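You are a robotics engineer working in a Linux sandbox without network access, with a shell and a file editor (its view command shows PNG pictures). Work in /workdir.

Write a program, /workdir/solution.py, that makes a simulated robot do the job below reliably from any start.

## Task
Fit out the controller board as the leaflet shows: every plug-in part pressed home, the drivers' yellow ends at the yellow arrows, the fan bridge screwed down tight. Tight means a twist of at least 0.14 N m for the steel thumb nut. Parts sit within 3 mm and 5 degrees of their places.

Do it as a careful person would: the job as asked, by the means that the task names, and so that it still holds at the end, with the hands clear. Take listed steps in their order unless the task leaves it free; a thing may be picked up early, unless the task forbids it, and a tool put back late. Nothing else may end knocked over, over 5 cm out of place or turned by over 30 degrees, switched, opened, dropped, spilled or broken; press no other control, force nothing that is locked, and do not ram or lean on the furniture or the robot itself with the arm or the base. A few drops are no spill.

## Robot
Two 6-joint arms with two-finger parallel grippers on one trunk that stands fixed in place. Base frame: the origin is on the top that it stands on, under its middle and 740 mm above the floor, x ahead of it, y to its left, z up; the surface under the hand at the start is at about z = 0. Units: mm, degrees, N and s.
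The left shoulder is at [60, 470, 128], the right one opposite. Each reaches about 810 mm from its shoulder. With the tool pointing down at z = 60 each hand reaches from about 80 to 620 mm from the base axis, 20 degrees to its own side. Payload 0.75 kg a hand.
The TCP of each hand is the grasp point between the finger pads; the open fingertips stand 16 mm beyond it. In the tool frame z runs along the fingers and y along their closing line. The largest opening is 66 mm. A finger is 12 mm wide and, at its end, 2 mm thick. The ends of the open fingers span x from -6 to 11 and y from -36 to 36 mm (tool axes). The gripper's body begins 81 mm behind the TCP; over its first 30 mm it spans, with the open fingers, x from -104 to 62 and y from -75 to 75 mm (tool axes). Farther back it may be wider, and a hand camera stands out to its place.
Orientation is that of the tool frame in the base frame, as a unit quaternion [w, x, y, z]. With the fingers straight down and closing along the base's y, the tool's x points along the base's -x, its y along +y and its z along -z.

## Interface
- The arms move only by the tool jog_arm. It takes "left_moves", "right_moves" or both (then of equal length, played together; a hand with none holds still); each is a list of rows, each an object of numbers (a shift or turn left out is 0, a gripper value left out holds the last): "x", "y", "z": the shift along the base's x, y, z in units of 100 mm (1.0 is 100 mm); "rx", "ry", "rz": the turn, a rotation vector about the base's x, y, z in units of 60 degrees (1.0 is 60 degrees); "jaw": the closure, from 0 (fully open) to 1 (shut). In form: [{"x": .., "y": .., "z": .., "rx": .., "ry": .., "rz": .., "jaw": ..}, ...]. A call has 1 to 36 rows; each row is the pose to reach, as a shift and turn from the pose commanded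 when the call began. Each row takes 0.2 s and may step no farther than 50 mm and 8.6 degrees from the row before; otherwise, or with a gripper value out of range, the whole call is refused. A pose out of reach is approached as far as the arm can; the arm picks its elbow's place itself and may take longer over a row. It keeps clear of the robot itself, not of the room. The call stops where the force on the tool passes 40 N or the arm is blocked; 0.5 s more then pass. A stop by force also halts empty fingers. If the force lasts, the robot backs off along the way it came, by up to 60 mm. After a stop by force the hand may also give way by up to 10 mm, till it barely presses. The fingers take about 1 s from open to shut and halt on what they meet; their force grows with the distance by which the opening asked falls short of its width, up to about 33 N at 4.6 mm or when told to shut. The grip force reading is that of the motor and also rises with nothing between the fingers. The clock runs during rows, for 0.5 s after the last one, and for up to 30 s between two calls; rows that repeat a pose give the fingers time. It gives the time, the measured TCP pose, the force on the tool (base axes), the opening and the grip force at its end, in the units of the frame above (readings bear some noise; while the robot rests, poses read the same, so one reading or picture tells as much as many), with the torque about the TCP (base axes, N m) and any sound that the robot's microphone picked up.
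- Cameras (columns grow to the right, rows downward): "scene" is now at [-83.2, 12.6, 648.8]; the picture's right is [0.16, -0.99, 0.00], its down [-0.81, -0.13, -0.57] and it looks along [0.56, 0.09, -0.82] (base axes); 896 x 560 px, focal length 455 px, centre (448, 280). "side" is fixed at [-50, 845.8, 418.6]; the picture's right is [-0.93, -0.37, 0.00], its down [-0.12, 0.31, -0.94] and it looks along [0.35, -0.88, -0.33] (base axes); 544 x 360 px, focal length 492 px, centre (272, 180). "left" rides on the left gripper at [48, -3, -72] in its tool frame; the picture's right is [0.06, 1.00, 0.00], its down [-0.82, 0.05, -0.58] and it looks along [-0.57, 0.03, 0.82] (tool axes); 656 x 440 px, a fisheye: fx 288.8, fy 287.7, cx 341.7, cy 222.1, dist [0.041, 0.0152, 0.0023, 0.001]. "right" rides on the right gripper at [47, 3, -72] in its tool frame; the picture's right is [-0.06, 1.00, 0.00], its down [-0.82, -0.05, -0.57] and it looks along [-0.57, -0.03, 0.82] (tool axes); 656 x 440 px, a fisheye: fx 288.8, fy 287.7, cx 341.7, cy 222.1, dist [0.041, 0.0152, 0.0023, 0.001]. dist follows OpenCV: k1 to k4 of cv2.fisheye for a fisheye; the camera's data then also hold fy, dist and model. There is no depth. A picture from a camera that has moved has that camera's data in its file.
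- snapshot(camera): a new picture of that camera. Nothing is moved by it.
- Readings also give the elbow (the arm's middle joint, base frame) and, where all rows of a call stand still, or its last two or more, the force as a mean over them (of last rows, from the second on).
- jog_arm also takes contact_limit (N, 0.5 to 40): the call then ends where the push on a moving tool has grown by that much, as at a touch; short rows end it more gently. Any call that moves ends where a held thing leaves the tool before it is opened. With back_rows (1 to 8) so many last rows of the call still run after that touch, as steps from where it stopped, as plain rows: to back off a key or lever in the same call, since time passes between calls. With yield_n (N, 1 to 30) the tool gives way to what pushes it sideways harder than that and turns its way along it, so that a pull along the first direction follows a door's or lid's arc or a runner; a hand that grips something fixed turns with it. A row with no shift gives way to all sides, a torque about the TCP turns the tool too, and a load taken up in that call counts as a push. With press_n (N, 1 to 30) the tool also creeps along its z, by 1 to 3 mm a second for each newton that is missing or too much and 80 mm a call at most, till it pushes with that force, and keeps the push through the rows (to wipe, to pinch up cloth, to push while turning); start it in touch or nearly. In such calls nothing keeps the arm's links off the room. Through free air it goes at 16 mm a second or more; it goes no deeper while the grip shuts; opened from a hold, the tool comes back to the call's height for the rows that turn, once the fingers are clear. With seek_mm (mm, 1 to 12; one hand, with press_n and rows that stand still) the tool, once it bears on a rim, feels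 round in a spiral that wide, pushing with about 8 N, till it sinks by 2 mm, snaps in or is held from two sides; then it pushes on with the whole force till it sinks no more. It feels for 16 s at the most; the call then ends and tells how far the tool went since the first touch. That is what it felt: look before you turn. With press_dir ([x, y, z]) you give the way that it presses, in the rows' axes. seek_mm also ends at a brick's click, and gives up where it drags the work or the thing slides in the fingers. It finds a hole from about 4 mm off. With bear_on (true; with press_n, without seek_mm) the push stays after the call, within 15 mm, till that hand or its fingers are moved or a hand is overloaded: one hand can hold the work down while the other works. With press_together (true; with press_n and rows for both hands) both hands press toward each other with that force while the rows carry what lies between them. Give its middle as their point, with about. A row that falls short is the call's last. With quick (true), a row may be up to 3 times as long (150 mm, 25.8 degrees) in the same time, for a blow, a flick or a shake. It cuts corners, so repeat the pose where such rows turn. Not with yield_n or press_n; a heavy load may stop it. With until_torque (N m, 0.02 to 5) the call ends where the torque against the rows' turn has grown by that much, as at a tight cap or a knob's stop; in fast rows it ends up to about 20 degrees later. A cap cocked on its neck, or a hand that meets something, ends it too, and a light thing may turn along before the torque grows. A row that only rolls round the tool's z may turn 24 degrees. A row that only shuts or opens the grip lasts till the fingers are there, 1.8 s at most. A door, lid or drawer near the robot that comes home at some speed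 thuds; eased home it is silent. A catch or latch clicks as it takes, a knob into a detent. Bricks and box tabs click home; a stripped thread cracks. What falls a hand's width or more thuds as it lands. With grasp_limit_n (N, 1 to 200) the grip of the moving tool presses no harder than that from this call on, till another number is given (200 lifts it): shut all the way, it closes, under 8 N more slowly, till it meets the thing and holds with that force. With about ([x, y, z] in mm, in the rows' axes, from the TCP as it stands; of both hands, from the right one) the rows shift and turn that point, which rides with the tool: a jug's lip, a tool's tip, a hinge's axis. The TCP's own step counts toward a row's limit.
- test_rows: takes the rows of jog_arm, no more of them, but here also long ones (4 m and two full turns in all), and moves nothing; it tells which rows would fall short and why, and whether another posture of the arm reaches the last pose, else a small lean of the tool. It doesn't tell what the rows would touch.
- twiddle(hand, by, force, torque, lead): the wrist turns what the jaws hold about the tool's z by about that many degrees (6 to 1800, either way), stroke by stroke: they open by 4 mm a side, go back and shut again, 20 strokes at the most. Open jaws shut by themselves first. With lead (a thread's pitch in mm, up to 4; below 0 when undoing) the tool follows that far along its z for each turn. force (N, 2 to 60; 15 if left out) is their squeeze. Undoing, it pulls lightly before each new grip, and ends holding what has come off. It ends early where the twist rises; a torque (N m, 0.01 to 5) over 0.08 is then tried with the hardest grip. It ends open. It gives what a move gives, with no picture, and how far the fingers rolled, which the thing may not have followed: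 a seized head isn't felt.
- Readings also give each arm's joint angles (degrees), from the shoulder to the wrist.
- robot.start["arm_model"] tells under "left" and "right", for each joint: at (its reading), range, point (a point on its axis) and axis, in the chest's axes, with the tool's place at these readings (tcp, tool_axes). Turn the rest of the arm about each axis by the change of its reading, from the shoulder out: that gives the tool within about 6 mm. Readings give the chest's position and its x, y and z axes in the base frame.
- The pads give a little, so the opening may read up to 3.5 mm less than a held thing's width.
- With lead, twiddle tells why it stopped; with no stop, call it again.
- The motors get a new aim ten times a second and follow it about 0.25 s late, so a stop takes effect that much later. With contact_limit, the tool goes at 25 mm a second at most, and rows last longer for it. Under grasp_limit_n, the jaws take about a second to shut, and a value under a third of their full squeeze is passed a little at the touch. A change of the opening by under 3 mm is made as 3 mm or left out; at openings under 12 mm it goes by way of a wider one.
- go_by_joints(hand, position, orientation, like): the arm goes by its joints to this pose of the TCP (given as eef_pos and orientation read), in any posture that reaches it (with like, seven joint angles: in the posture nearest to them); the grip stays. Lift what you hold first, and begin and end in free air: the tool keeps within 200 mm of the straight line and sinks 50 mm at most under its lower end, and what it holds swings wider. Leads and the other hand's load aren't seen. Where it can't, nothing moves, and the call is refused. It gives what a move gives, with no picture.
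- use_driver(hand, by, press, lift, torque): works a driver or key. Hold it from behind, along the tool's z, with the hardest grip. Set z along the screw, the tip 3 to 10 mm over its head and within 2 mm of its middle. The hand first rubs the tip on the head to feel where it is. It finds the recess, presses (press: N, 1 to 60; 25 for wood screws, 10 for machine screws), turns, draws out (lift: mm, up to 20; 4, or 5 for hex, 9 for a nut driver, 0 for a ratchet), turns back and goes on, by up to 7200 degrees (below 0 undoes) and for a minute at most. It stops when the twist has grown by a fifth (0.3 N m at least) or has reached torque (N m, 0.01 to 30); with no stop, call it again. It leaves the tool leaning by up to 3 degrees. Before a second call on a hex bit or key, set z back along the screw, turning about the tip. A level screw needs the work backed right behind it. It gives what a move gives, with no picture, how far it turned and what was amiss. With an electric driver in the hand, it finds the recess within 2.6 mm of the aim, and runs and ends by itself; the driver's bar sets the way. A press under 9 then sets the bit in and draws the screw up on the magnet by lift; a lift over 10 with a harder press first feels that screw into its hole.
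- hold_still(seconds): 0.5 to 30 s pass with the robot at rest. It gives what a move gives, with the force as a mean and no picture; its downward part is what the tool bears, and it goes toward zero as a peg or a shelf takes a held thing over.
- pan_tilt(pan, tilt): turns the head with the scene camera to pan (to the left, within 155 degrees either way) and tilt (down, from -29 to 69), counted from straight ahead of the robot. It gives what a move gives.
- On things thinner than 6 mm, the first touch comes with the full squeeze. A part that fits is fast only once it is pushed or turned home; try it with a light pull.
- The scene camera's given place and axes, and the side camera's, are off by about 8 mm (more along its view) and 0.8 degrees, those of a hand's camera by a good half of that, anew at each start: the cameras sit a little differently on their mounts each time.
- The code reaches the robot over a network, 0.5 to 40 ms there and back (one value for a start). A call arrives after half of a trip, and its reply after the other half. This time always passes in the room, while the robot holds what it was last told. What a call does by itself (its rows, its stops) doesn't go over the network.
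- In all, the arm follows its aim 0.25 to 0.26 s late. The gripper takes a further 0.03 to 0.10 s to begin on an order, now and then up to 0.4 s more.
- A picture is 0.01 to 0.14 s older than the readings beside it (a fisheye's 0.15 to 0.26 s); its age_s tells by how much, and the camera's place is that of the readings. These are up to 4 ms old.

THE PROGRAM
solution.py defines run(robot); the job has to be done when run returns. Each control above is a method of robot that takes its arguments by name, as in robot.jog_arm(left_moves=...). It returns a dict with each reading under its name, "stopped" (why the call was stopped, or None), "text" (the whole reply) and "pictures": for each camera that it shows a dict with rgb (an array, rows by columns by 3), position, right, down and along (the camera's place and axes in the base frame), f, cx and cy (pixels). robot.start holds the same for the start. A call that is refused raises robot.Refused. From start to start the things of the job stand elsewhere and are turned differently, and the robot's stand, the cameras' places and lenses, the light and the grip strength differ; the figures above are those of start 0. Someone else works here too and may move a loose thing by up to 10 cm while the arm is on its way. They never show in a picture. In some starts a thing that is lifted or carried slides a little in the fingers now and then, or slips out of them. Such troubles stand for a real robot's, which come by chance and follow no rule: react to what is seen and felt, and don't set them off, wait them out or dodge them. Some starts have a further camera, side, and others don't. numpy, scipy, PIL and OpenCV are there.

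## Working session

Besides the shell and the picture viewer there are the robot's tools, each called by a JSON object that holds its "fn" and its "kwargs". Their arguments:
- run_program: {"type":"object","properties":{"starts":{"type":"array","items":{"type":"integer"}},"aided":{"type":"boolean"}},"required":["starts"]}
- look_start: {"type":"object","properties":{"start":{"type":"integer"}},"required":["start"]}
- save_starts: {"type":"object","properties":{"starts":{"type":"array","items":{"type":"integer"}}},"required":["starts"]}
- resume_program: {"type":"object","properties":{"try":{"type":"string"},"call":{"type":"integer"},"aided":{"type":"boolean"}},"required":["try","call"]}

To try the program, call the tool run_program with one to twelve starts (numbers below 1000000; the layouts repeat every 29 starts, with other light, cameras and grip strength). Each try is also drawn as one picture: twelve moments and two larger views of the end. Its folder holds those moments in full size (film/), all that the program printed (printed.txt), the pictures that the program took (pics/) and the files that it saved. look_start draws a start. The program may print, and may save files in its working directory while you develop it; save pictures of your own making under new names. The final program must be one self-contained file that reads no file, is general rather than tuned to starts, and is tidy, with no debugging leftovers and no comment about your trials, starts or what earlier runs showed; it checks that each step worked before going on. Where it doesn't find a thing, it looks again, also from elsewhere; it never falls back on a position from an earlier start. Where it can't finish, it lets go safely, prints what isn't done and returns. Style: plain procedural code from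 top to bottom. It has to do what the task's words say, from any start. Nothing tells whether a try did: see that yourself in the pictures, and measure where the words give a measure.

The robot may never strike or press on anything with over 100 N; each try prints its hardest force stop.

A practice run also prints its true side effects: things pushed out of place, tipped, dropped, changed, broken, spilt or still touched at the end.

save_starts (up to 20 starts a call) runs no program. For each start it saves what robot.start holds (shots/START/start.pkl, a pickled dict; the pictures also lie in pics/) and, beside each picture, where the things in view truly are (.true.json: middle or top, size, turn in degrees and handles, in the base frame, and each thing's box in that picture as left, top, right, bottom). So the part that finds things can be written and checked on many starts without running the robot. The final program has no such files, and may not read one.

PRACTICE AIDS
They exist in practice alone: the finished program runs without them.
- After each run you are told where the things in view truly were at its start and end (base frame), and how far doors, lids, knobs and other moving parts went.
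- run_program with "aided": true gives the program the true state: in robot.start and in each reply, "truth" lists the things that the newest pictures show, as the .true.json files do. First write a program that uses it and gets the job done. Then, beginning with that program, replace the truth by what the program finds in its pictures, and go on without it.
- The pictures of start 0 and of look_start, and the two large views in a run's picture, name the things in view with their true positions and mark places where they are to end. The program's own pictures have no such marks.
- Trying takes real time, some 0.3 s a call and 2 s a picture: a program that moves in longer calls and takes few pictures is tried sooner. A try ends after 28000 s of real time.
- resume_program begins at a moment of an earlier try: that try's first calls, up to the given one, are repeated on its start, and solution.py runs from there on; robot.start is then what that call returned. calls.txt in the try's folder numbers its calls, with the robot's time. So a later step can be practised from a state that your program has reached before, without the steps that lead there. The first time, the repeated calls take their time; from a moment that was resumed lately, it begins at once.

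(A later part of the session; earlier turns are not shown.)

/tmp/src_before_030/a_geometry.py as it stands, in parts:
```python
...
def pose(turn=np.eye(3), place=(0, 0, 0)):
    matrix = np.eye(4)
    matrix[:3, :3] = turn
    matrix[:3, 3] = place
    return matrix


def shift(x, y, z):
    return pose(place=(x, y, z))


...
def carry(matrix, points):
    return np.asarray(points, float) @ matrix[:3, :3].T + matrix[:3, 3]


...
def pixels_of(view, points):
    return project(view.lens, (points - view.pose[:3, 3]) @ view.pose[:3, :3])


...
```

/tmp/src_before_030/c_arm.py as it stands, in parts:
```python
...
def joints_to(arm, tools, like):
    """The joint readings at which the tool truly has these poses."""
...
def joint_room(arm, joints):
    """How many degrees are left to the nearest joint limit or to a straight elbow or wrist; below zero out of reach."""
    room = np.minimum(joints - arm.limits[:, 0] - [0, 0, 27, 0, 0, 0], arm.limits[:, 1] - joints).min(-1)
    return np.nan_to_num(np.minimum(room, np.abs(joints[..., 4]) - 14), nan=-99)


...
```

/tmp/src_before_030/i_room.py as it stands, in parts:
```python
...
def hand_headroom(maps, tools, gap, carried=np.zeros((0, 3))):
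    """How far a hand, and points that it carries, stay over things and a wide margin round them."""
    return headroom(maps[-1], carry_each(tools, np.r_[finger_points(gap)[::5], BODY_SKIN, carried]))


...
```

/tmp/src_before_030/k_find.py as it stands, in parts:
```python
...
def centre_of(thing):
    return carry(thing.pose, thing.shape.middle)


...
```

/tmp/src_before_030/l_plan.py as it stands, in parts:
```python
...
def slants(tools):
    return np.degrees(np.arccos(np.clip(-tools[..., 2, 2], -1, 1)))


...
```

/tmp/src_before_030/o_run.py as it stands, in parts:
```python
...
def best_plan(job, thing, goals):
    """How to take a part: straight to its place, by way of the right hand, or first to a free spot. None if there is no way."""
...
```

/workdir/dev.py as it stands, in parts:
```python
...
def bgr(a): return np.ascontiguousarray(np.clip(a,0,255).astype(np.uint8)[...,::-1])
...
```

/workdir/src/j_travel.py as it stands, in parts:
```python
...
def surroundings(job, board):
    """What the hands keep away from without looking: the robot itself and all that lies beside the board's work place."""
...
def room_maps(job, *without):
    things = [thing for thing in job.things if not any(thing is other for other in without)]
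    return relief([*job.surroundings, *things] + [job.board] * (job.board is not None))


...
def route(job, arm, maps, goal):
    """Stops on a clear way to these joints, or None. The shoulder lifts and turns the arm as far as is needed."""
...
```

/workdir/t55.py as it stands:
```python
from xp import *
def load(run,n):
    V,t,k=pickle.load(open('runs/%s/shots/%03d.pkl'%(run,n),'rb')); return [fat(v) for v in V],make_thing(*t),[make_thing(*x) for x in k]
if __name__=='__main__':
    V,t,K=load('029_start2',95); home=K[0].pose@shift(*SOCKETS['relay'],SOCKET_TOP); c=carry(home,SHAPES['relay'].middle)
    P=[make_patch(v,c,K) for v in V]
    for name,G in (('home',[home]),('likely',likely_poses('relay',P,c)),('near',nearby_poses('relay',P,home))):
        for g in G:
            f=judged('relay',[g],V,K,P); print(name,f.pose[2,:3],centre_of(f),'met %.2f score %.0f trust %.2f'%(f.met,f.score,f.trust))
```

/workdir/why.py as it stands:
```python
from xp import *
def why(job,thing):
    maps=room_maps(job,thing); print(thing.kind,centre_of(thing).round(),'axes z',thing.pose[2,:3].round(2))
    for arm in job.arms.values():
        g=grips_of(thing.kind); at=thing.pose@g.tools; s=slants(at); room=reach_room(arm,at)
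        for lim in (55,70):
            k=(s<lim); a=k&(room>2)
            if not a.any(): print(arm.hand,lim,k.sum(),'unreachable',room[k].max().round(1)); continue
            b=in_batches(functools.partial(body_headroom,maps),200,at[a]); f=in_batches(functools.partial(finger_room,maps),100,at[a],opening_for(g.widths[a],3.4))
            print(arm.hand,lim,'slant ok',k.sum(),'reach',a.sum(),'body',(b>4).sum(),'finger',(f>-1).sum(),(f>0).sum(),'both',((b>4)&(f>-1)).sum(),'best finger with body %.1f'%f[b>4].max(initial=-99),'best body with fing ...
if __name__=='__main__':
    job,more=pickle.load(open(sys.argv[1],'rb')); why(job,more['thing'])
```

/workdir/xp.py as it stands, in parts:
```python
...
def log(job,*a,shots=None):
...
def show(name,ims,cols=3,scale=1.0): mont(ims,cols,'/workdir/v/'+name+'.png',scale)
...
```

```bash
cd /workdir && cat ins.py; python3 ins.py 029 'stick|relay' | cut -c1-200 | head -150
```

```text
import sys,re,glob
def nums(s): return [float(x) for x in re.findall(r'-?\d+\.?\d*(?:e-?\d+)?',s)]
for f in sorted(glob.glob('/workdir/runs/%s_start*/log.txt'%sys.argv[1])):
    kind='';line=''
    for l in open(f):
        p=l.split(' ',1)[1].strip() if ' ' in l else ''
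        if p.startswith('=== task'): kind=' '.join(p.split()[3:])
        if len(sys.argv)>2 and not re.search(sys.argv[2],kind): continue
        if p.startswith('goal slant'):
            if line: print(line)
            line='%s %-6s s%s'%(f.split('start')[1].split('/')[0],kind[:6],p.split()[2])
        elif p.startswith('lowered'): n=nums(p); line+=' L(%.1f,%.1f,%.1f)'%tuple(n[1:4])
        elif p.startswith('looked'): n=nums(p); line+=' S(%.1f,%.1f,%.1f)'%tuple(n[:3])
        elif p.startswith('push '): n=nums(p); line+=' %.1f@%.0f'%(n[3],n[6])
        elif p.startswith('lifted'): line+=' LIFT'
        elif p.startswith('left true'): line+=' left z%s t%s'%(nums(p)[2],nums(p)[4])
        elif p.startswith('press '): n=nums(p); line+=' p%.1f@%.0f'%(n[3],n[6])
        elif p.startswith('SEAT'): n=nums(p); line+=' SEAT up%.1f t%.0f'%(n[2],n[3])
    print(line)
0 relay  s1 L(0.3,-0.8,6.5) S(0.7,-2.8,3.3) 3.0@11 3.0@16 2.8@18 LIFT
0 relay  s4 L(-0.2,0.0,7.4) S(1.0,-1.1,3.4) 2.8@15 2.6@18 2.1@19 left z34.0 t1.0 p4.0@17 p2.8@20 p1.8@28 SEAT up1.9 t6 p1.8@12 p1.1@20 p1.0@29 SEAT up0.9 t4
0 memory s14 L(1.1,-0.6,8.0) S(0.8,-1.4,4.0) 3.5@18 3.2@18 2.4@21 LIFT
0 memory s12 L(0.8,-1.0,8.1) S(0.5,-1.3,3.9) 3.6@10 3.4@17 2.3@24 left z38.0 t3.0 p4.2@13 p3.8@23 p3.4@28 SEAT up3.3 t4 p3.7@15 p3.0@22 p2.4@28 SEAT up2.5 t6 p2.9@12 p2.2@26 p2.1@30 SEAT up1.7 t5
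1 relay  s2 L(-0.1,0.0,7.2) S(-0.7,-0.6,3.4) 3.7@15 3.7@18 3.5@24 LIFT
1 relay  s1 L(0.3,-0.2,7.0) S(0.6,-1.1,3.0) 3.3@14 3.1@18 1.3@20 left z33.0 t0.0 p2.7@12 p2.0@20 p1.0@26 SEAT up0.0 t0
1 memory s1 L(0.1,0.9,7.5) 3.1@17 3.0@18 0.2@19 left z35.0 t1.0 p0.6@12 p0.7@16 p0.8@24 SEAT up-0.0 t1
2 relay  s1 L(0.4,-0.9,6.7) S(0.5,0.4,3.2) 3.3@12 3.2@18 2.6@20 LIFT left z36.0 t17.0 p-2.7@3
2 memory s2 L(-0.0,0.1,8.7) S(0.6,-1.1,3.9) 3.9@10 3.8@15 0.8@15 left z35.0 t0.0 p0.6@8 p0.5@21 p0.5@26 SEAT up0.1 t1
3 relay  s3 L(-0.5,0.4,6.2) S(-0.3,0.4,3.6) 3.4@14 3.2@21 0.5@19 left z31.0 t1.0 p1.1@17 p1.0@20 p0.7@30 SEAT up0.0 t1
3 memory s0 L(0.2,-0.1,8.7) S(0.1,0.1,3.0) 2.8@13 -0.0@15 left z35.0 t0.0 p1.2@18 p1.1@23 p1.1@25 SEAT up0.1 t1
4 relay  s1 L(-0.6,1.1,8.0) S(0.1,1.0,3.5) 3.6@15 3.4@20 0.9@22 left z32.0 t2.0 p1.7@13 p1.3@17 p1.3@24 SEAT up0.3 t1
4 memory s0 L(0.4,0.6,9.2) S(0.3,-0.4,4.2) 4.2@21 3.9@22 0.1@24 left z35.0 t0.0 p0.6@17 p0.6@24 p0.6@26 SEAT up0.1 t0
6 relay  s1 L(0.9,0.4,6.6) S(-0.3,-0.5,3.9) 3.6@14 3.5@18 3.1@25 LIFT
6 relay  s1 L(0.0,0.8,6.8) S(0.1,0.5,2.9) 2.5@12 2.4@19 2.2@22 left z34.0 t2.0 p4.1@14 p2.7@23 p2.3@29 SEAT up2.0 t6 p2.7@10 p1.8@20 p1.4@30 SEAT up0.9 t4
6 memory s0 L(0.3,-0.4,8.1) S(0.1,-0.3,3.4) 3.2@10 3.2@15 0.0@22 left z35.0 t0.0 p0.6@9 p0.7@19 p0.7@33 SEAT up-0.1 t1
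7 relay  s2 L(0.8,0.0,7.3) S(-0.6,-1.2,3.3) 3.3@13 3.3@18 2.9@22 LIFT left z35.0 t2.0 p4.7@18 p3.7@22 p1.1@24 SEAT up0.7 t4 p1.3@9 p1.2@19 p0.9@23 SEAT up0.0 t1
7 memory s1 L(0.2,1.1,7.9) S(-0.1,0.5,0.6) 1.0@8 0.4@15 left z35.0 t0.0 p0.7@10 p0.7@21 p0.7@26 SEAT up0.1 t0
8 relay  s1 L(0.6,-0.9,7.6) S(-0.4,-1.7,3.8) 3.9@14 3.4@19 3.1@26 LIFT
8 relay  s2 L(0.0,-0.3,6.7) S(0.8,-0.5,3.1) 3.4@14 3.4@18 1.5@20 left z33.0 t0.0 p3.2@14 p1.2@22 p1.1@29 SEAT up0.2 t1
8 memory s1 L(-0.3,0.1,7.4) 2.4@10 1.7@16 0.0@22 left z35.0 t1.0 p6.4@20 p5.3@25 p3.8@27 SEAT up7.9 t50
8 memory s1 L(0.6,0.1,7.4) 2.4@13 1.3@17 0.3@25 left z35.0 t1.0 p0.9@15 p0.9@19 p0.9@28 SEAT up0.1 t0
```

```bash
cd /workdir && cat > t60.py <<'E'
from xp import *
from why import why
for f in ('runs/029_start0/ck/405.pkl','runs/029_start6/ck/293.pkl'):
    job,more=pickle.load(open(f,'rb')); job.surroundings=surroundings(job,job.board.pose); why(job,more['thing'])
    t=more['thing']; goals=[g for k,g in job.tasks if k==t.kind][0]; t0=time.time()
    p=best_plan(job,t,goals); print(p and (p.arm.hand,p.aside,p.worth,slants(p.pick.at)),time.time()-t0)
    maps=room_maps(job)
    if p:
        tool=t.pose@p.pick.tools
        for back in (30,50,75,100):
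            s=shift(*(-back*tool[:3,2]))@tool; j=joints_to(p.arm,s,UPRIGHT_WRIST); t0=time.time()
            print(back,joint_room(p.arm,j),hand_headroom(maps,s,66),route(job,p.arm,maps,j),time.time()-t0)
E
timeout 300 python3 t60.py
```

```text
driver [368. 391.  11.] axes z [-0.48 -0.87 -0.11]
left 55 slant ok 460 reach 460 body 71 finger 235 207 both 44 best finger with body 3.0 best body with finger 14.6
left 70 slant ok 1065 reach 1065 body 71 finger 255 227 both 44 best finger with body 3.0 best body with finger 14.6
right 55 460 unreachable -99.0
right 70 1065 unreachable -99.0
('left', True, np.float64(0.8490040392976309), np.float64(29.463467545500972)) 0.8713657855987549
30 54.11239683946542 -3.097551117984718 None 0.1790471076965332
50 50.479469274347906 14.315838761596154 [array([ -4.57, -63.91,  96.63,  21.43,  75.52, 119.92])] 0.017798185348510742
75 45.92947956375605 25.72526141839643 [array([ -5.92, -64.64,  92.93,  20.66,  80.07, 120.5 ])] 0.017258405685424805
100 41.3657690213398 35.45218858720847 [array([ -7.2 , -65.01,  88.85,  20.06,  84.64, 121.03])] 0.014809608459472656
driver [205. 386.  13.] axes z [-0.26 -0.89 -0.38]
left 55 slant ok 538 reach 442 body 0 finger 395 377 both 0 best finger with body -99.0 best body with finger -62.7
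left 70 slant ok 887 reach 753 body 0 finger 397 378 both 0 best finger with body -99.0 best body with finger -62.7
right 55 538 unreachable -99.0
right 70 887 unreachable -99.0
None 0.7717788219451904
```

```bash
cd /workdir && cat > t61.py <<'E'
from xp import *
job,more=pickle.load(open('runs/029_start6/ck/293.pkl','rb')); job.surroundings=surroundings(job,job.board.pose)
for t in job.things: print(t.kind,centre_of(t).round())
m=room_maps(job,more['thing'])[0]
im=cv2.applyColorMap(np.clip(np.sqrt(m/200)*255,0,255).astype(np.uint8),cv2.COLORMAP_JET)
c=centre_of(more['thing'])[:2]-MAP_CORNER; cv2.circle(im,(int(c[1]),int(c[0])),8,(255,255,255),2)
cv2.imwrite('v/map.png',im[::-1,::-1])
E
timeout 300 python3 t61.py; grep -n "no plan" runs/029_start6/log.txt | head -3; ls runs/029_start6 runs/029_start6/film | head -40
```

```text
leaflet [606. 149. 130.]
bench [ 288. -249.   -2.]
tray [298. 470.  11.]
plug holder [293. -11.   8.]
driver holder [293. 345.   6.]
bridge [400. 145.  22.]
rest [436. 184.   6.]
red fuse [420. -93.   3.]
orange plug [268. -84.   6.]
green plug [305.  52.   6.]
relay [158.  50.   8.]
driver [168. 203.  11.]
nut [148. 185.   6.]
blue fuse [203. -87.   3.]
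black plug [351. -41.  11.]
nut [109.  42.   6.]
memory stick [271. -37.  28.]
driver [324. 215.  28.]
driver [ 86. -20.   8.]
driver [205. 386.  13.]
63:378/293/56 no plan 
64:CHECKPOINT 293 no plan
109:562/426/72 no plan 
runs/029_start6:
calls.txt
ck
film
film.png
log.txt
pics
printed.txt
settle.txt
shots
solution.py
survey.pkl

runs/029_start6/film:
00_0s.png
01_41s.png
02_142s.png
03_227s.png
04_445s.png
05_680s.png
06_931s.png
07_1161s.png
08_1586s.png
09_1952s.png
10_2534s.png
11_2770s.png
```

View /workdir/v/map.png

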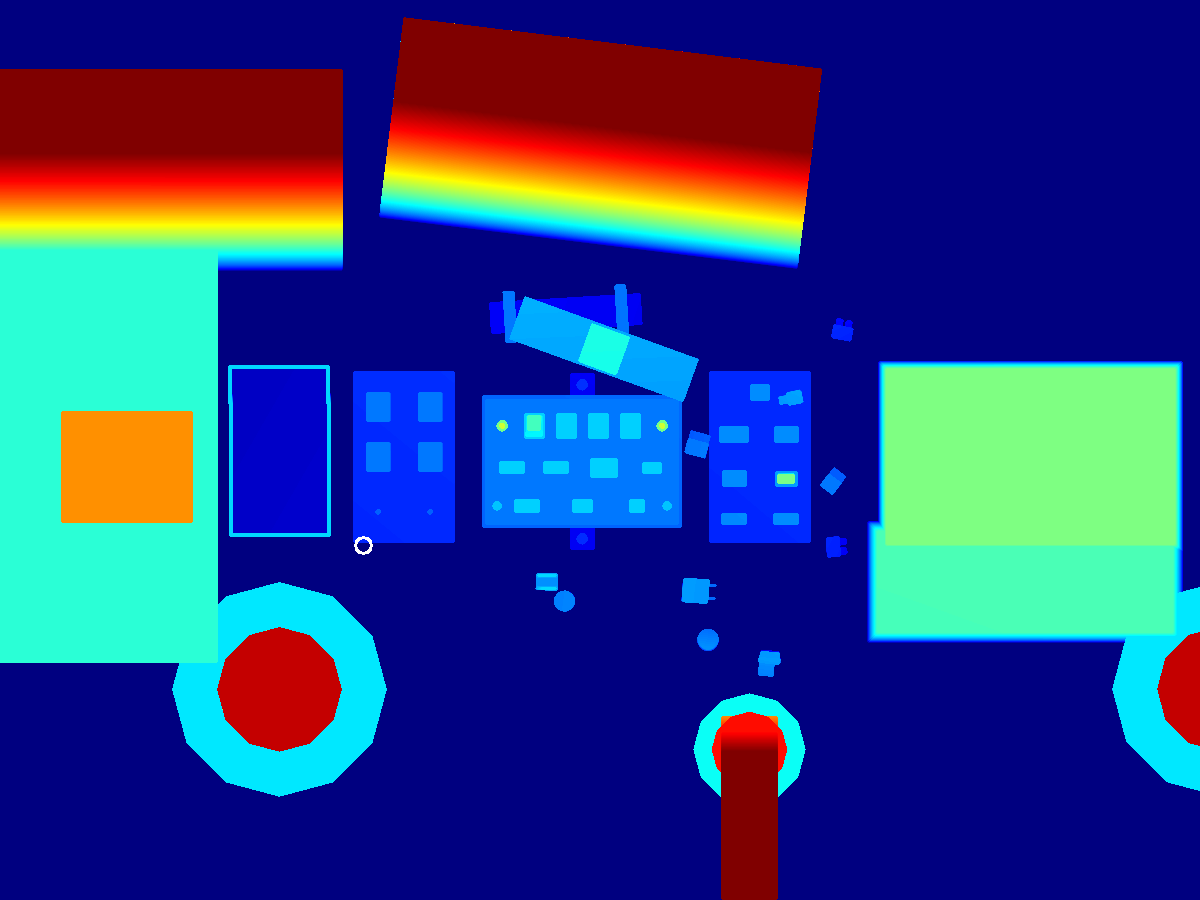

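```bash
cd /workdir && python3 - <<'E'
import cv2,numpy as np,glob
a=cv2.imread('start0/pics/000_side.png'); b=cv2.imread('start0/pics/000_scene.png')
f=sorted(glob.glob('runs/029_start6/film/*.png')); print([cv2.imread(x).shape for x in f[:2]])
c=cv2.imread(f[2]); d=cv2.imread(f[6])
h=500
ims=[cv2.resize(i,(int(i.shape[1]*h/i.shape[0]),h)) for i in (a,b,c,d)]
w=max(ims[0].shape[1]+ims[1].shape[1],ims[2].shape[1]+ims[3].shape[1])
rows=[np.hstack(ims[:2]),np.hstack(ims[2:])]
rows=[cv2.copyMakeBorder(r,0,0,0,w-r.shape[1],0) for r in rows]
cv2.imwrite('v/a.png',np.vstack(rows))
E
```

```text
[(400, 640, 3), (400, 640, 3)]
```

View /workdir/v/a.png

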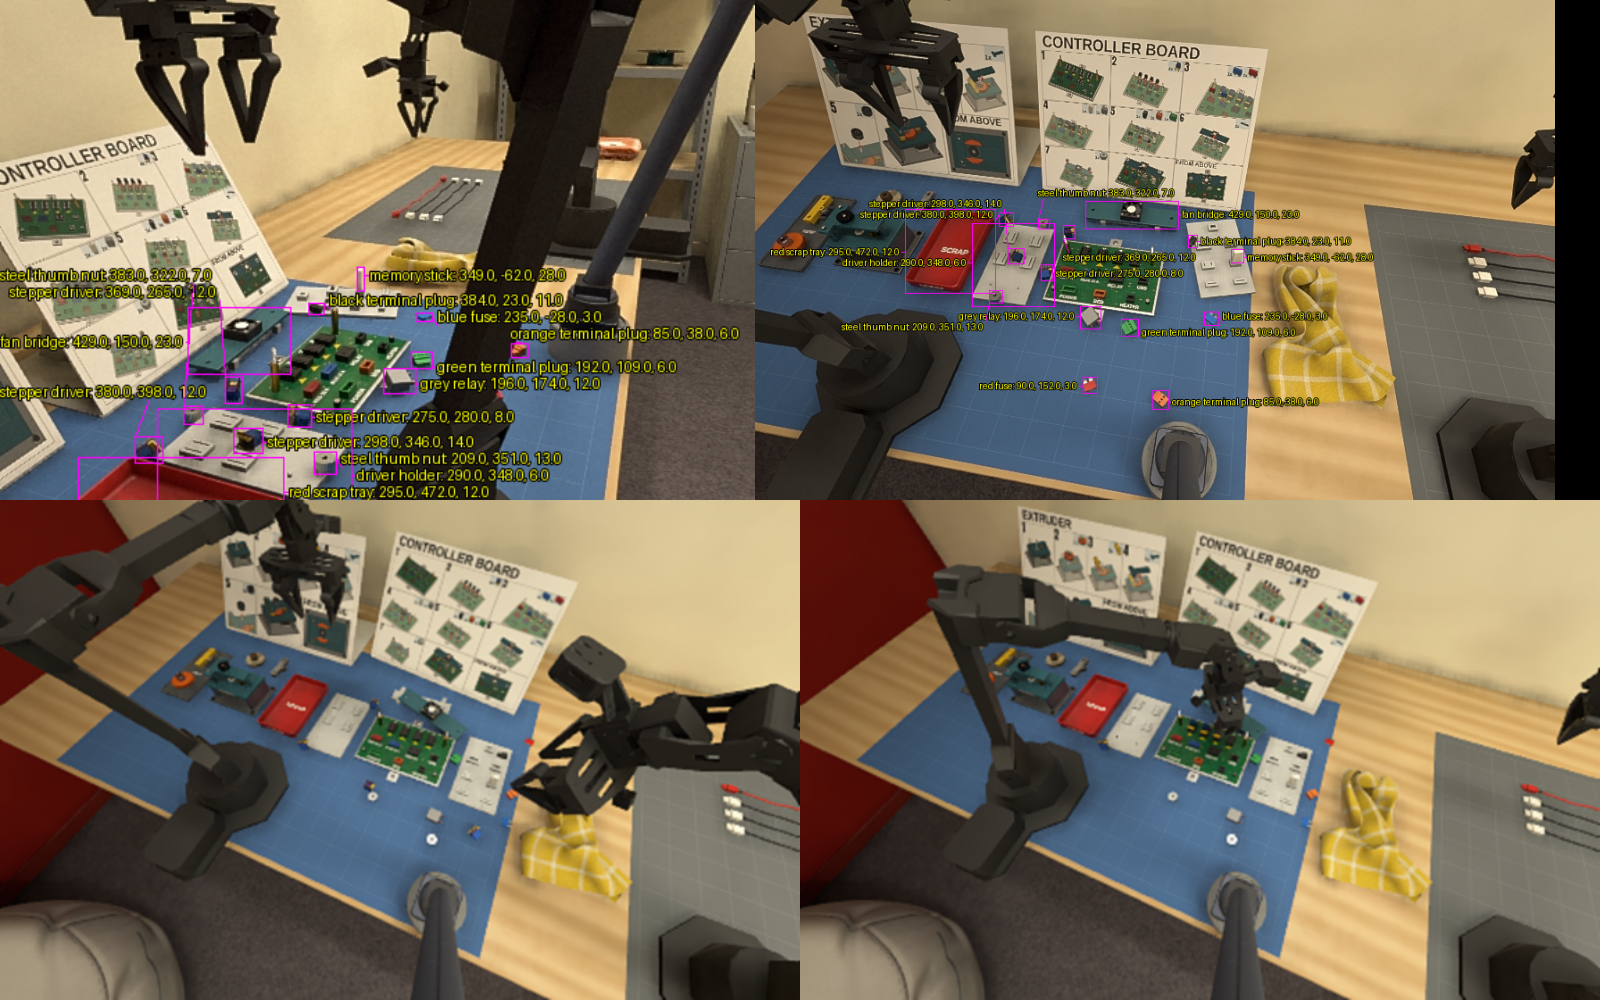

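```bash
cd /workdir && grep "held left" runs/029_start1/log.txt | head -3 | cut -c1-50,150-260; grep "held right" runs/029_start1/log.txt | head -3 | awk '{print $NF}'; cat > t62.py <<'E'
from xp import *
from t55 import load
import re
ims=[]
L=open('runs/029_start1/log.txt').read().split('\n')
ns=[int(l.split('#')[-1]) for l in L if 'held left' in l][:1]+[int(l.split('#')[-1]) for l in L if 'held right' in l][:3]
for n in ns:
    V,t,K=load('029_start1',n)
    for a,b in ((V[0],V[1]),(V[1],V[0])):
        im=bgr(255*(a.sharp/255).clip(0,1)**0.5)
        for z in (-81,-111):
            ring=np.array([(66,-76,z),(66,76,z),(-104,76,z),(-104,-76,z),(66,-76,z)],float)
            P=np.concatenate([np.linspace(p,q,20) for p,q in zip(ring,ring[1:])]); W=carry(b.tool,P)
            cv2.polylines(im,[pixels_of(a,W).astype(np.int32)],False,(0,255,255),1)
            ring=np.array([(66,-35,z),(66,35,z),(30,76,z),(-40,76,z),(-104,48,z),(-104,-48,z),(-40,-76,z),(30,-76,z),(66,-35,z)],float)
            P=np.concatenate([np.linspace(p,q,20) for p,q in zip(ring,ring[1:])]); W=carry(b.tool,P)
            cv2.polylines(im,[pixels_of(a,W).astype(np.int32)],False,(255,0,255),1)
        ims.append(im)
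show('a',ims[1:7],3,0.8)
E
timeout 100 python3 t62.py
```

```text
202/152/40 held left met 0.56 trust 0.33 gap 11.7 6] tilt 41 #10
404/299/52 held left met 0.59 trust 0.34 gap 11.7 . ] tilt 41 #25
610/446/63 held left met 0.60 trust 0.32 gap 11.7 .1] tilt 41 #40
#7
#22
#37
```

View /workdir/v/a.png

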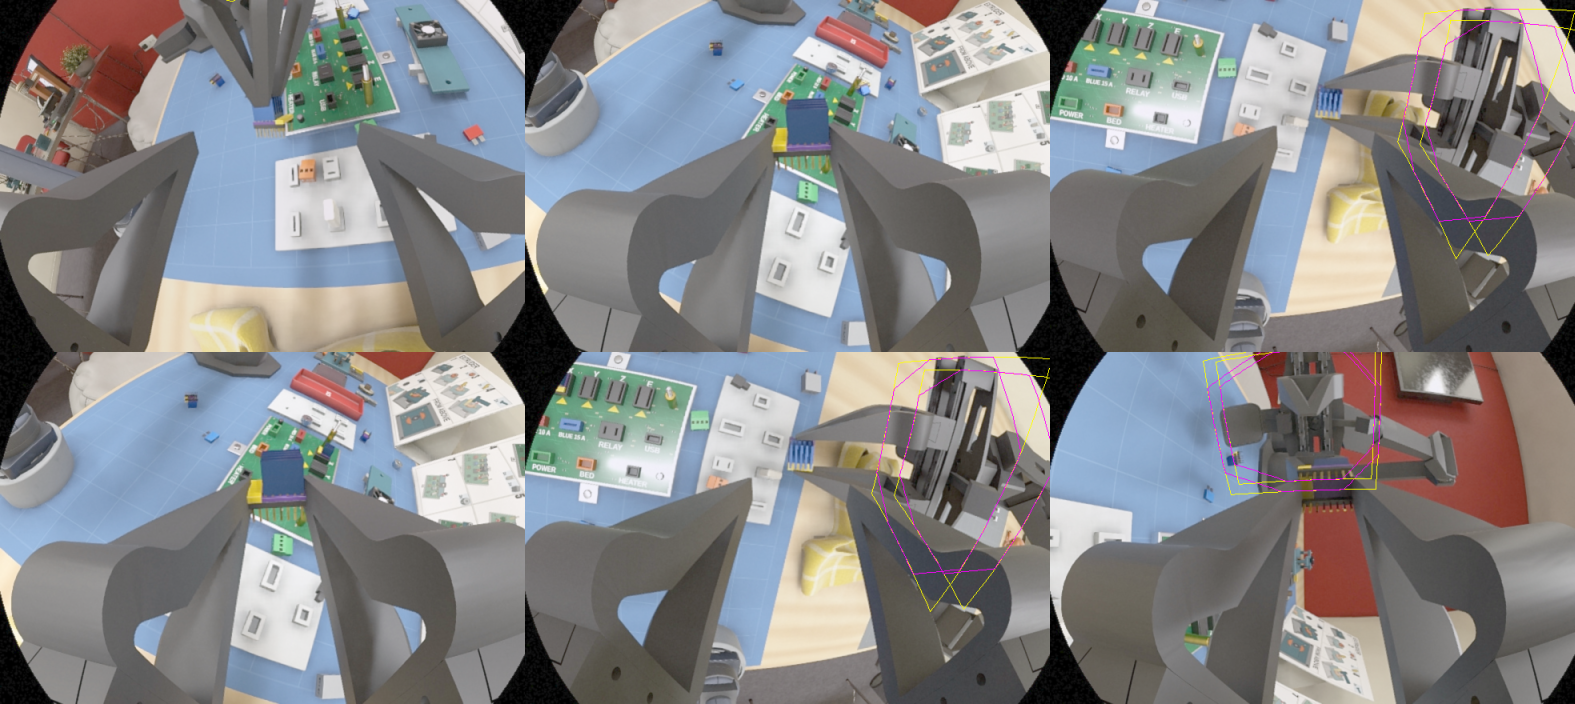

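```bash
cd /workdir && sed -n 1,135p src/a_geometry.py
```

```text
import functools
import itertools
from types import SimpleNamespace as Record

import cv2
import numpy as np
from scipy.ndimage import gaussian_filter
from scipy.spatial.transform import Rotation

cv2.setNumThreads(1)
norm = np.linalg.norm
inverse = np.linalg.inv
X, Y, Z = np.eye(3)


# ---------------------------------------------------------------- poses

def pose(turn=np.eye(3), place=(0, 0, 0)):
    matrix = np.eye(4)
    matrix[:3, :3] = turn
    matrix[:3, 3] = place
    return matrix


def shift(x, y, z):
    return pose(place=(x, y, z))


def turn_by(vector):
    return cv2.Rodrigues(np.asarray(vector, float))[0]


def turn_about(axis, degrees):
    return turn_by(np.radians(degrees) * np.asarray(axis, float))


def turn_vector(turn):
    return Rotation.from_matrix(turn[:3, :3]).as_rotvec()


def angle_between(a, b):
    """The angle in degrees between the turns of two poses."""
    return np.degrees(np.arccos(np.clip((np.sum(a[:3, :3] * b[:3, :3]) - 1) / 2, -1, 1)))


def distance(a, b):
    return norm(a[:3, 3] - b[:3, 3])


def unit(vector):
    vector = np.asarray(vector, float)
    return vector / (norm(vector, axis=-1, keepdims=True) + 1e-12)


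def frame(z, x):
    """The turn whose z axis lies along z and whose x axis lies nearest to x."""
    z = unit(z)
    x = unit(x - z * (np.asarray(x) @ z))
    return np.array([x, np.cross(z, x), z]).T


def carry(matrix, points):
    return np.asarray(points, float) @ matrix[:3, :3].T + matrix[:3, 3]


def nudged(matrix, step):
    """A pose shifted by step[:3] and turned in place by the rotation vector step[3:]."""
    return pose(turn_by(step[3:]) @ matrix[:3, :3], matrix[:3, 3] + step[:3])


def step_between(a, b):
    return np.r_[b[:3, 3] - a[:3, 3], turn_vector(b[:3, :3] @ a[:3, :3].T)]


# ---------------------------------------------------------------- shapes made of convex solids

def loft(lower, upper, paint, role="solid"):
    """A convex solid between two polygons. A "mark" is only seen, a "hull" is only touched."""
    return Record(lower=np.array(lower, float), upper=np.array(upper, float), paint=paint, role=role)


def box(xs, ys, zs, paint, role="solid"):
    corners = [(xs[0], ys[0]), (xs[1], ys[0]), (xs[1], ys[1]), (xs[0], ys[1])]
    return prism(corners, zs, paint, role)


def block(x, y, length, width, zs, paint, role="solid"):
    return box((x - length / 2, x + length / 2), (y - width / 2, y + width / 2), zs, paint, role)


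def prism(corners, zs, paint, role="solid"):
    return loft([(*c, zs[0]) for c in corners], [(*c, zs[1]) for c in corners], paint, role)


def cylinder(x, y, radius, zs, paint, role="solid", sides=12):
    angles = np.arange(sides) * 2 * np.pi / sides
    radius *= 1 + (np.pi / sides) ** 2 / 3
    return prism(np.c_[x + radius * np.cos(angles), y + radius * np.sin(angles)], zs, paint, role)


def solid_faces(solid):
    """The faces (as corner lists) and the edges (ends, the two faces, whether rounded) of a solid."""
    low, up, count = solid.lower, solid.upper, len(solid.lower)
    faces, edges = [low, up], []
    for i in range(count):
        k = (i + 1) % count
        faces.append(np.array([low[i], low[k], up[k], up[i]]))
        edges += [(low[i], low[k], 0, 2 + i, False), (up[i], up[k], 1, 2 + i, False),
                  (low[k], up[k], 2 + i, 2 + k, count > 6)]
    return faces, edges


def planes_of(solids):
    """The bounding planes of solids, padded to one row of equal length for each solid."""
    rows = []
    for solid in solids:
        middle = (solid.lower.mean(0) + solid.upper.mean(0)) / 2
        row = []
        for face in solid_faces(solid)[0]:
            normal = unit(np.cross(face - face[0], np.roll(face, -1, 0) - face[0]).sum(0))
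            normal *= np.sign(normal @ (face.mean(0) - middle))
            row.append(np.r_[normal, normal @ face.mean(0)])
        rows.append(row)
    longest = max(map(len, rows))
    corners = [np.r_[s.lower, s.upper] for s in solids]
    middles = np.array([(c.min(0) + c.max(0)) / 2 for c in corners])
    return Record(planes=np.array([row + row[-1:] * (longest - len(row)) for row in rows], np.float32),
                  middles=middles, radii=np.array([norm(c - m, axis=1).max() for c, m in zip(corners, middles)]))


def face_samples(face, spacing):
    """Points spread evenly over a face, and the area that each stands for."""
    if len(face) == 4:
        u, v = (max(1, round(norm(face[k] - face[0]) / spacing)) for k in (1, 3))
        a, b = np.meshgrid((np.arange(u) + 0.5) / u, (np.arange(v) + 0.5) / v)
```

```bash
cd /workdir && sed -n 1,162p src/b_models.py | cut -c1-190
```

```text
# ---------------------------------------------------------------- the things of the job

# Each paint's red, green and blue, how much its shade varies and how much it gleams.
PAINTS = {
    "mat": (77, 110, 159, 0.28, 0.001), "holder": (188, 189, 189, 0.38, 0.013), "pcb": (30, 98, 56, 0.3, 0.05),
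    "steel": (135, 138, 141, 0.45, 0.2), "brass": (80, 85, 20, 0.8, 0.004), "yellow": (185, 160, 25, 0.5, 0.04),
    "socket": (52, 54, 51, 1.2, 0.002), "hole": (36, 36, 35, 1.5, 0.002), "red socket": (127, 48, 41, 0.4, 0.025),
    "blue socket": (48, 81, 135, 0.6, 0.006), "green socket": (47, 98, 57, 0.8, 0.004), "teal": (68, 107, 118, 0.3, 0.003),
    "orange socket": (125, 66, 20, 0.8, 0.015), "finger": (30, 30, 29, 0.9, 0.002), "black": (46, 47, 47, 1.2, 0.003),
    "navy": (48, 82, 155, 0.85, 0.004), "groove": (20, 34, 68, 0.9, 0.002), "purple": (69, 43, 105, 0.45, 0.03),
    "gold": (125, 100, 35, 0.7, 0.018), "copper": (85, 56, 38, 1.0, 0.008), "red": (185, 42, 33, 0.45, 0.03),
    "blue": (54, 114, 200, 0.42, 0.018), "green": (76, 155, 94, 0.55, 0.006), "orange": (188, 104, 52, 0.55, 0.03),
    "grey": (152, 153, 156, 0.45, 0.003), "cream": (171, 166, 154, 0.55, 0.04), "tray": (151, 37, 36, 0.55, 0.005),
    "paper": (209, 212, 204, 0.6, 0.009), "wood": (215, 185, 135, 0.35, 0.002)}
PAINT_NAMES = list(PAINTS)
PAINT_COLOURS = np.array(list(PAINTS.values()))[:, :3]
SHINY = np.array([name in ("steel", "brass", "gold", "copper") for name in PAINTS])

PCB_TOP, SOCKET_TOP, POST_TOP, STUD_TOP = 12.0, 22.0, 47.7, 66.5
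DRIVER_SOCKETS = [(36, 48), (36, 16), (36, -16), (36, -48)]
POSTS = [(36, 80), (36, -80)]
SOCKETS = {"red fuse": (-6, 70), "blue fuse": (-6, 26), "relay": (-6, -22), "memory stick": (-6, -70),
           "green plug": (-44, 55), "orange plug": (-44, 0), "black plug": (-44, -55)}
STICK_POCKET = (-22, -26.2, 16)
PLUG_WIDTHS = {"green plug": 20, "orange plug": 15, "black plug": 10}


def socket_solids(x, y, length, width, heights, paint, slots):
    """A block with slots (offset in y, length, width) marked on its top."""
    top = heights[1]
    return [block(x, y, length, width, heights, paint)] + \
        [block(x, y + offset, along, across, (top - 0.5, top + 0.03), "hole", "mark") for offset, along, across in slots]


def board_solids():
    heights = (PCB_TOP, SOCKET_TOP)
    solids = [block(0, 0, 130.5, 198.5, (0, 10.3), "steel"), block(0, 0, 123.7, 191.7, (10.3, PCB_TOP), "pcb"),
              block(0, 0, 175.2, 23.2, (0, 2.7), "steel")]
    solids += [cylinder(x, 0, 4.8, (2.7, 6), "steel") for x in (-77, 77)]
    for x, y in DRIVER_SOCKETS:
        solids += socket_solids(x, y, 23.8, 18.8, heights, "socket", [(6.35, 20, 2.3), (-6.35, 20, 2.3)])
        solids.append(prism([(15.8, y - 7.5), (23.1, y), (15.8, y + 7.5)], (PCB_TOP - 0.5, PCB_TOP + 0.03), "yellow", "mark"))
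    for colour in ("red", "blue"):
        solids += socket_solids(*SOCKETS[colour + " fuse"], 10.8, 23.8, heights, colour + " socket", [(0, 2.2, 16)])
    solids += socket_solids(*SOCKETS["relay"], 17.8, 25.8, heights, "socket", [(6.5, 7.8, 2.3), (-6.5, 7.8, 2.3)])
    solids += socket_solids(*SOCKETS["memory stick"], 9.8, 17.8, heights, "socket", [(0, 6, 13.6)])
    for name, paint in zip(PLUG_WIDTHS, ("green socket", "orange socket", "socket")):
        width = PLUG_WIDTHS[name]
        solids += socket_solids(*SOCKETS[name], 11.8, width + 4.1, heights, paint, [(0, 7.9, width + 0.7)])
    for x, y in POSTS:
        solids += [cylinder(x, y, 4.8, (PCB_TOP, POST_TOP), "brass"), cylinder(x, y, 2.3, (POST_TOP, STUD_TOP), "steel")]
    return solids + [cylinder(-44, y, 3.9, (PCB_TOP, 20.5), "black") for y in (85, -85)]


def driver_holder_solids():
    solids = [block(0, 0, 169.8, 100, (0, 5.6), "holder")]
    for y in (26, -26):
        for x in (0, 50):
            solids += socket_solids(x, y, 27.6, 22.6, (5.6, 11.9), "holder", [(6.35, 20, 2.3), (-6.35, 20, 2.3)])
        solids.append(cylinder(-55, y, 2, (5.6, 10), "holder"))
    return solids


def plug_holder_solids():
    heights = (5.6, 14)
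    solids = [block(0, 0, 169.8, 100, (0, 5.6), "holder")]
    for y in (26, -26):
        solids += socket_solids(-62, y, 9.8, 24, heights, "holder", [(0, 2.2, 16)])
    solids += socket_solids(-22, 26, 15.4, 23, heights, "holder", [(6.5, 7.8, 2.3), (-6.5, 7.8, 2.3)])
    solids += socket_solids(*STICK_POCKET[:2], 13.6, 20.5, (5.6, 16), "holder", [(0, 6, 13.6)])
    for x, y, width in ((22, 26, 20), (22, -26, 15), (64, 0, 10)):
        solids += socket_solids(x, y, 15.5, width + 8.2, heights, "holder", [(0, 7.9, width + 0.7)])
    return solids


def bridge_solids():
    solids = [block(0, 0, 44, 183.6, (0, 6), "teal"), block(0, 0, 39.2, 39.2, (6, 21), "black"),
              cylinder(0, 0, 8.3, (20.5, 21.03), "steel", "mark")]
    solids += [cylinder(0, y, 2.9, (-0.03, 6.03), "hole", "mark") for y in (80, -80)]
    return solids + [cylinder(x, y, 2.6, (20.5, 21.03), "steel", "mark", 8) for x in (16, -16) for y in (16, -16)]


def rest_solids():
    return [block(0, 0, 30, 150, (0, 3), "holder")] + [block(0, y, 50, 10, (0, 12), "holder") for y in (56, -56)]


def tray_solids():
    return [block(0, 0, 170, 100, (0, 2), "tray")] + [block(x, 0, 2, 100, (2, 24), "tray") for x in (84, -84)] \
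        + [block(0, y, 166, 2, (2, 24), "tray") for y in (49, -49)]


def leaflet_solids():
    """A leaning sheet and the room behind it, from its lower edge."""
    return [loft([(0, -210, 0), (200, -210, 0), (200, 210, 0), (0, 210, 0)],
                 [(152, -210, 260), (200, -210, 260), (200, 210, 260), (152, 210, 260)], "paper")]


def bench_solids():
    """The bare top beside the mat, from the mat's edge."""
    return [box((-400, 400), (-300, 0), (-1, 0.05), "wood", "mark"), box((-400, 400), (-300, 0), (-2, -1), "wood", "hull")]


def finger_solids(side):
    """A finger in the tool's frame when the jaws are shut."""
    sections = [[(x, side * y, z) for x, y in ((x0, y0), (x1, y0), (x1, y1), (x0, y1))] for x0, x1, y0, y1, z in
                ((-1.7, 8.2, 0, 2, 16.3), (-19.3, 17.4, 5, 25.7, -32), (-26, 30, 6.5, 26, -42), (-26, 31, 8, 26, -81))]
    return [loft(near, far, "finger") for near, far in zip(sections, sections[1:])]


# A part's frame has its origin where it bears on its socket, and the board's axes once it is home.

def driver_solids():
    solids = [box((-5.2, 10.1), (-7.6, 7.6), (2.4, 4.05), "purple"), box((-10.2, -5.2), (-7.6, 7.6), (2.35, 4.95), "yellow"),
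              box((-4.5, 9.4), (-6.35, 6.35), (4.05, 17), "navy")]
    solids += [block(2.45, y, 13.96, 1.6, (7, 17.03), "groove", "mark") for y in (np.arange(4) - 1.5) * 2.85]
    for y in (-6.35, 6.35):
        solids += [block(0, y, 20.15, 2.45, (0, 2.4), "black"), block(0, y, 18.6, 0.9, (-6.1, 0), "gold", "hull")]
        solids += [block(x, y, 0.8, 0.8, (-6.1, 0), "gold", "mark") for x in (np.arange(8) - 3.5) * 2.54]
    return solids


def fuse_solids(paint):
    return [block(0, 0, 4.6, 18.8, (0, 12.2), paint)] + [block(0, y, 0.5, 5.4, (-6.8, 0), "steel") for y in (-4.65, 4.65)]


def relay_solids():
    return [block(0, 0, 14.9, 22.8, (0, 24.8), "grey")] + [block(0, y, 6.1, 1, (-7.9, 0), "copper") for y in (-6.5, 6.5)]


def stick_solids():
    return [block(0, 0, 7.5, 16, (0.8, 33), "cream"), block(0, 0, 4.5, 12, (-9.6, 0.8), "steel")]


def plug_solids(paint, width):
    solids = [block(0, 0, 11.7, width, (0, 13.9), paint), block(0, 0, 6.4, width - 0.75, (-8.1, 0), paint)]
    for y in np.arange(2.5 - width / 2, width / 2, 5):
        solids += [box((-5.88, 5.88), (y - 1.45, y + 1.45), (4.15, 7.45), "hole", "mark"),
                   cylinder(0, y, 1.6, (13.5, 13.93), "steel", "mark", 8)]
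    return solids


def nut_solids():
    return [cylinder(0, 0, 9.65, (4, 13.1), "steel", sides=16), cylinder(0, 0, 7, (0, 4), "steel"),
            cylinder(0, 0, 2.9, (12.5, 13.13), "hole", "mark"), cylinder(0, 0, 2.7, (-0.03, 0.5), "hole", "mark")]


PART_SOLIDS = {"driver": driver_solids(), "red fuse": fuse_solids("red"), "blue fuse": fuse_solids("blue"),
               "relay": relay_solids(), "memory stick": stick_solids(), "nut": nut_solids(),
               **{name: plug_solids(name.split()[0], width) for name, width in PLUG_WIDTHS.items()}}
SHAPES = {kind: make_shape(solids, 2.0) for kind, solids in PART_SOLIDS.items()}
SHAPES.update({kind: make_shape(solids, 5.0) for kind, solids in (
    ("board", board_solids()), ("driver holder", driver_holder_solids()), ("plug holder", plug_holder_solids()),
    ("bridge", bridge_solids()), ("rest", rest_solids()), ("tray", tray_solids()), ("leaflet", leaflet_solids()),
    ("bench", bench_solids()))})
FAINTNESS = {"memory stick": 2.0}
FINGERS = {side: make_shape(finger_solids(side), 3.0) for side in (1, -1)}


def make_thing(kind, place):
    return Record(kind=kind, shape=SHAPES[kind], pose=place)
```

```bash
cd /workdir && for s in 0 6 8; do awk '/=== task 6/,/=== task 8/' runs/029_start$s/log.txt | grep " push \| press \|SEAT\|lifted\|eased" | cut -d' ' -f2- | sed 's/  */ /g; s/true.*//' | cut -c1-90 | head -42; echo; done
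```

```text
push 8 [ 1.25 -2.41 3.05] F [-0.4, 0.3, 11.4] gap 14.3 
push 17 [ 1.19 -2.47 2.97] F [-0.4, 0.1, 16.5] gap 14.3 
push 26 [ 1. -2.35 2.82] F [2.5, -3.8, 18.4] gap 14.3 
lifted out [ 0.47 -2.99 11.01] F [0.2, 0.0, -0.9] gap 14.3 
push 8 [ 1.3 -0.84 2.81] F [0.7, 1.4, 14.7] gap 14.3 
push 17 [ 1.24 -0.91 2.58] F [1.3, -2.3, 18.4] gap 14.3 
push 26 [ 0.55 -0.32 2.07] F [2.4, -3.2, 18.7] gap 14.3 
press 4 [ 1.64 -0.46 4. ] F [0.9, 0.1, 17.2] 
press 16.8 [-1.53 0.38 2.75] F [-0.7, -0.7, 19.9] 
press 28 [-3.08 0.51 1.79] F [-0.2, -3.5, 27.7] 
eased 2.1 [-3.58 0.15 2.15] F [0.2, 2.0, 2.6] 
SEAT relay felt 2.1 aside 1.3 up 1.9 turn 5.6 
press 4 [1.34 0.62 1.84] F [-0.3, 4.1, 11.7] 
press 18.599999999999998 [0.57 1.73 1.08] F [2.8, -0.5, 20.0] 
press 31 [0.43 1.56 0.96] F [4.9, -2.5, 28.9] 
eased 1.4 [0.36 1.97 1.45] F [0.6, 0.5, 2.4] 
SEAT relay felt 1.4 aside 0.6 up 0.9 turn 3.7 
push 8 [ 1.07 -1.36 3.52] F [1.6, -0.7, 17.8] gap 6.9 
push 17 [ 0.67 -1.05 3.16] F [1.4, -6.1, 18.3] gap 6.9 
push 26 [0.37 0.24 2.44] F [1.2, -8.7, 21.2] gap 6.9 
lifted out [1.16 0.66 6.14] F [2.0, -1.9, -4.8] gap 6.9 
push 8 [ 0.43 -1.43 3.65] F [-0.3, -2.2, 10.1] gap 6.9 
push 17 [ 0.28 -1.27 3.41] F [0.6, -5.8, 17.3] gap 6.9 
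push 26 [0.25 0.67 2.34] F [4.1, -10.7, 23.9] gap 6.9 
press 4 [ 0.23 -1.35 4.22] F [0.2, -1.3, 12.6] 
press 16.8 [-1.2 -1.23 3.83] F [2.0, -5.4, 22.9] 
press 28 [-3.08 0.47 3.4 ] F [1.0, -4.3, 27.8] 
eased 3.7 [-3.41 0.07 3.87] F [1.2, -1.0, 2.9] 
SEAT memory stick felt 3.7 aside 1.4 up 3.3 turn 3.5 
press 4 [ 0.23 -0.51 3.66] F [1.9, -1.8, 14.7] 
press 18.599999999999998 [-0.88 1.12 2.95] F [0.4, -3.2, 22.0] 
press 31 [-1.29 1.56 2.36] F [3.1, -4.9, 28.4] 
eased 2.7 [-1.21 1.82 2.83] F [2.9, -3.7, 2.7] 
SEAT memory stick felt 2.7 aside 1.0 up 2.5 turn 5.7 
press 4 [ 1.04 -0.62 2.87] F [1.3, -0.6, 12.5] 
press 20.4 [ 0.56 -0.49 2.22] F [4.6, -6.5, 25.7] 
press 34 [ 0.28 -0.62 2.1 ] F [4.9, -9.8, 30.4] 
eased 2.5 [0.31 0.07 2.62] F [-0.3, 0.4, 0.6] 
SEAT memory stick felt 2.5 aside 0.8 up 1.7 turn 5.4 

push 8 [-0.09 0.23 3.56] F [-2.3, 4.5, 13.5] gap 14.4 
push 17 [-0.16 0.2 3.48] F [-0.2, 2.6, 18.1] gap 14.4 
push 26 [-0.51 0.25 3.13] F [3.5, -0.3, 24.7] gap 14.4 
lifted out [ 0.07 -0.27 12.49] F [-1.2, 0.6, -1.1] gap 14.4 
push 8 [0.55 0.82 2.51] F [-0.8, 3.0, 12.5] gap 14.4 
push 17 [0.52 0.81 2.4 ] F [-0.1, 1.3, 19.0] gap 14.4 
push 26 [0.51 0.81 2.2 ] F [0.7, 1.3, 21.8] gap 14.4 
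press 4 [ 0.64 -1.08 4.08] F [0.0, 0.3, 14.1] 
press 16.8 [-1.66 -1.22 2.66] F [1.5, -2.8, 23.2] 
press 28 [-2.72 -1.02 2.32] F [2.7, -3.9, 29.1] 
eased 2.3 [-3.04 -1.7 2.5 ] F [1.8, -0.3, 1.9] 
SEAT relay felt 2.3 aside 1.5 up 2.0 turn 6.3 
press 4 [0.01 0.71 2.69] F [0.2, 0.3, 9.9] 
press 18.599999999999998 [0.08 1.5 1.81] F [1.1, 2.1, 20.3] 
press 31 [-0.01 1.75 1.41] F [3.8, -0.7, 30.3] 
eased 1.2 [-0.08 1.9 1.48] F [1.3, -3.8, -0.1] 
SEAT relay felt 1.2 aside 0.7 up 0.9 turn 3.6 
push 8 [0.34 0.47 3.24] F [-0.7, 3.0, 9.7] gap 6.8 
push 17 [0.26 0.5 3.16] F [2.0, 2.2, 15.0] gap 6.8 
push 26 [0.24 0.61 0.02] F [5.1, -0.9, 22.1] gap 6.8 
press 4 [-0.28 -0.43 0.63] F [-1.9, 3.4, 8.8] 
press 16.8 [-0.52 -0.46 0.65] F [1.6, -0.6, 19.4] 
press 28 [-0.58 -0.51 0.72] F [3.3, -1.7, 32.7] 
eased 0.6 [-0.59 -1.22 0.72] F [-0.9, 2.3, -0.4] 
SEAT memory stick felt 0.6 aside 0.2 up -0.1 turn 0.9 

push 8 [-1.04 -1.57 3.91] F [-2.9, 3.5, 14.3] gap 14.3 
push 17 [-0.96 -1.34 3.43] F [0.9, -0.4, 18.8] gap 14.3 
push 26 [-0.92 -1.3 3.07] F [2.6, -0.6, 26.3] gap 14.3 
lifted out [ 0.13 -2.57 10.24] F [-0.1, 1.0, 0.2] gap 14.3 
push 8 [0.36 0.03 3.37] F [-2.3, 4.0, 13.6] gap 14.3 
push 17 [0.31 0.02 3.4 ] F [-0.8, 2.1, 17.9] gap 14.3 
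push 26 [-0.33 0.14 1.5 ] F [2.7, -2.0, 20.0] gap 14.3 
press 4 [ 1.01 -0.03 3.17] F [1.4, -0.9, 14.3] 
press 16.8 [-0.17 0.13 1.22] F [4.6, -2.2, 22.3] 
press 28 [0.02 0.1 1.13] F [4.8, -2.6, 29.0] 
eased 1.0 [ 0.95 -0.09 0.79] F [-1.3, 2.2, -1.1] 
SEAT relay felt 1.0 aside 0.2 up 0.2 turn 1.1 
push 8 [-0.11 0.32 2.4 ] F [2.3, -2.3, 10.0] gap 6.8 
push 17 [-0.23 0.51 1.7 ] F [1.1, -0.1, 15.9] gap 6.8 
push 26 [-0.22 0.51 0.03] F [4.1, -2.0, 22.1] gap 6.8 
press 4 [ 0.97 -0.34 6.41] F [-0.5, 0.7, 19.7] 
press 16.8 [ 0.56 -0.22 5.33] F [2.1, 0.3, 24.8] 
press 28 [-0.71 0.19 3.77] F [2.9, -0.7, 27.4] 
eased 3.6 [-0.18 -0.29 3.04] F [-1.9, 2.3, -0.5] 
SEAT memory stick felt 3.6 aside 2.8 up 7.9 turn 50.5 
push 8 [0.83 0.1 2.43] F [0.8, -0.8, 12.7] gap 6.8 
push 17 [0.68 0.08 1.34] F [2.4, -1.8, 16.9] gap 6.8 
push 26 [0.76 0.29 0.27] F [5.2, -3.1, 24.9] gap 6.8 
press 4 [0.49 0.4 0.9 ] F [2.7, -0.8, 14.6] 
press 16.8 [0.48 0.58 0.91] F [0.8, 0.8, 18.6] 
press 28 [0.67 1.28 0.88] F [3.1, -0.5, 28.0] 
eased 0.7 [-0.18 0.71 0.47] F [-1.1, 0.4, 0.6] 
SEAT memory stick felt 0.7 aside 0.2 up 0.1 turn 0.2 
```

```bash
cd /workdir && grep -n " push 17" runs/029_start8/log.txt | head -2 | cut -c1-100; sed -n 150,156p runs/029_start8/calls.txt | cut -c1-300; ls data | head -50; grep -l "STIFF" *.py
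```

```text
23:158/110/36 push 17 [0.21 0.18 1.25] F [2.0, -1.6, 15.6] gap 11.6  
56:273/197/42 push 17 [ 0.09 -0.22  0.05] F [4.1, -2.4, 16.2] gap 11.6  
150 206.6 s go_by_joints
151 207.3 s jog_arm
152 207.4 s snapshot
153 210.5 s go_by_joints
154 211.3 s jog_arm
155 211.3 s snapshot
156 213.2 s jog_arm
boardfit.pkl
close1.pkl
close12.pkl
close5.pkl
fix_0.pkl
fix_1.pkl
fix_10.pkl
fix_11.pkl
fix_2.pkl
fix_3.pkl
fix_5.pkl
fix_7.pkl
fix_8.pkl
fix_9.pkl
fric.pkl
grip.pkl
loc.pkl
log1.pkl
paintsa.pkl
paintsb.pkl
partposes.pkl
settle.pkl
sight_11.pkl
sight_2.pkl
sight_3.pkl
sight_8.pkl
stiff2678.pkl
stiff3174.pkl
stiff3627.pkl
stiff3661.pkl
survey_0.pkl
survey_1.pkl
survey_10.pkl
survey_11.pkl
survey_2.pkl
survey_3.pkl
survey_5.pkl
survey_7.pkl
survey_8.pkl
survey_9.pkl
tilt.pkl
views1.pkl
```

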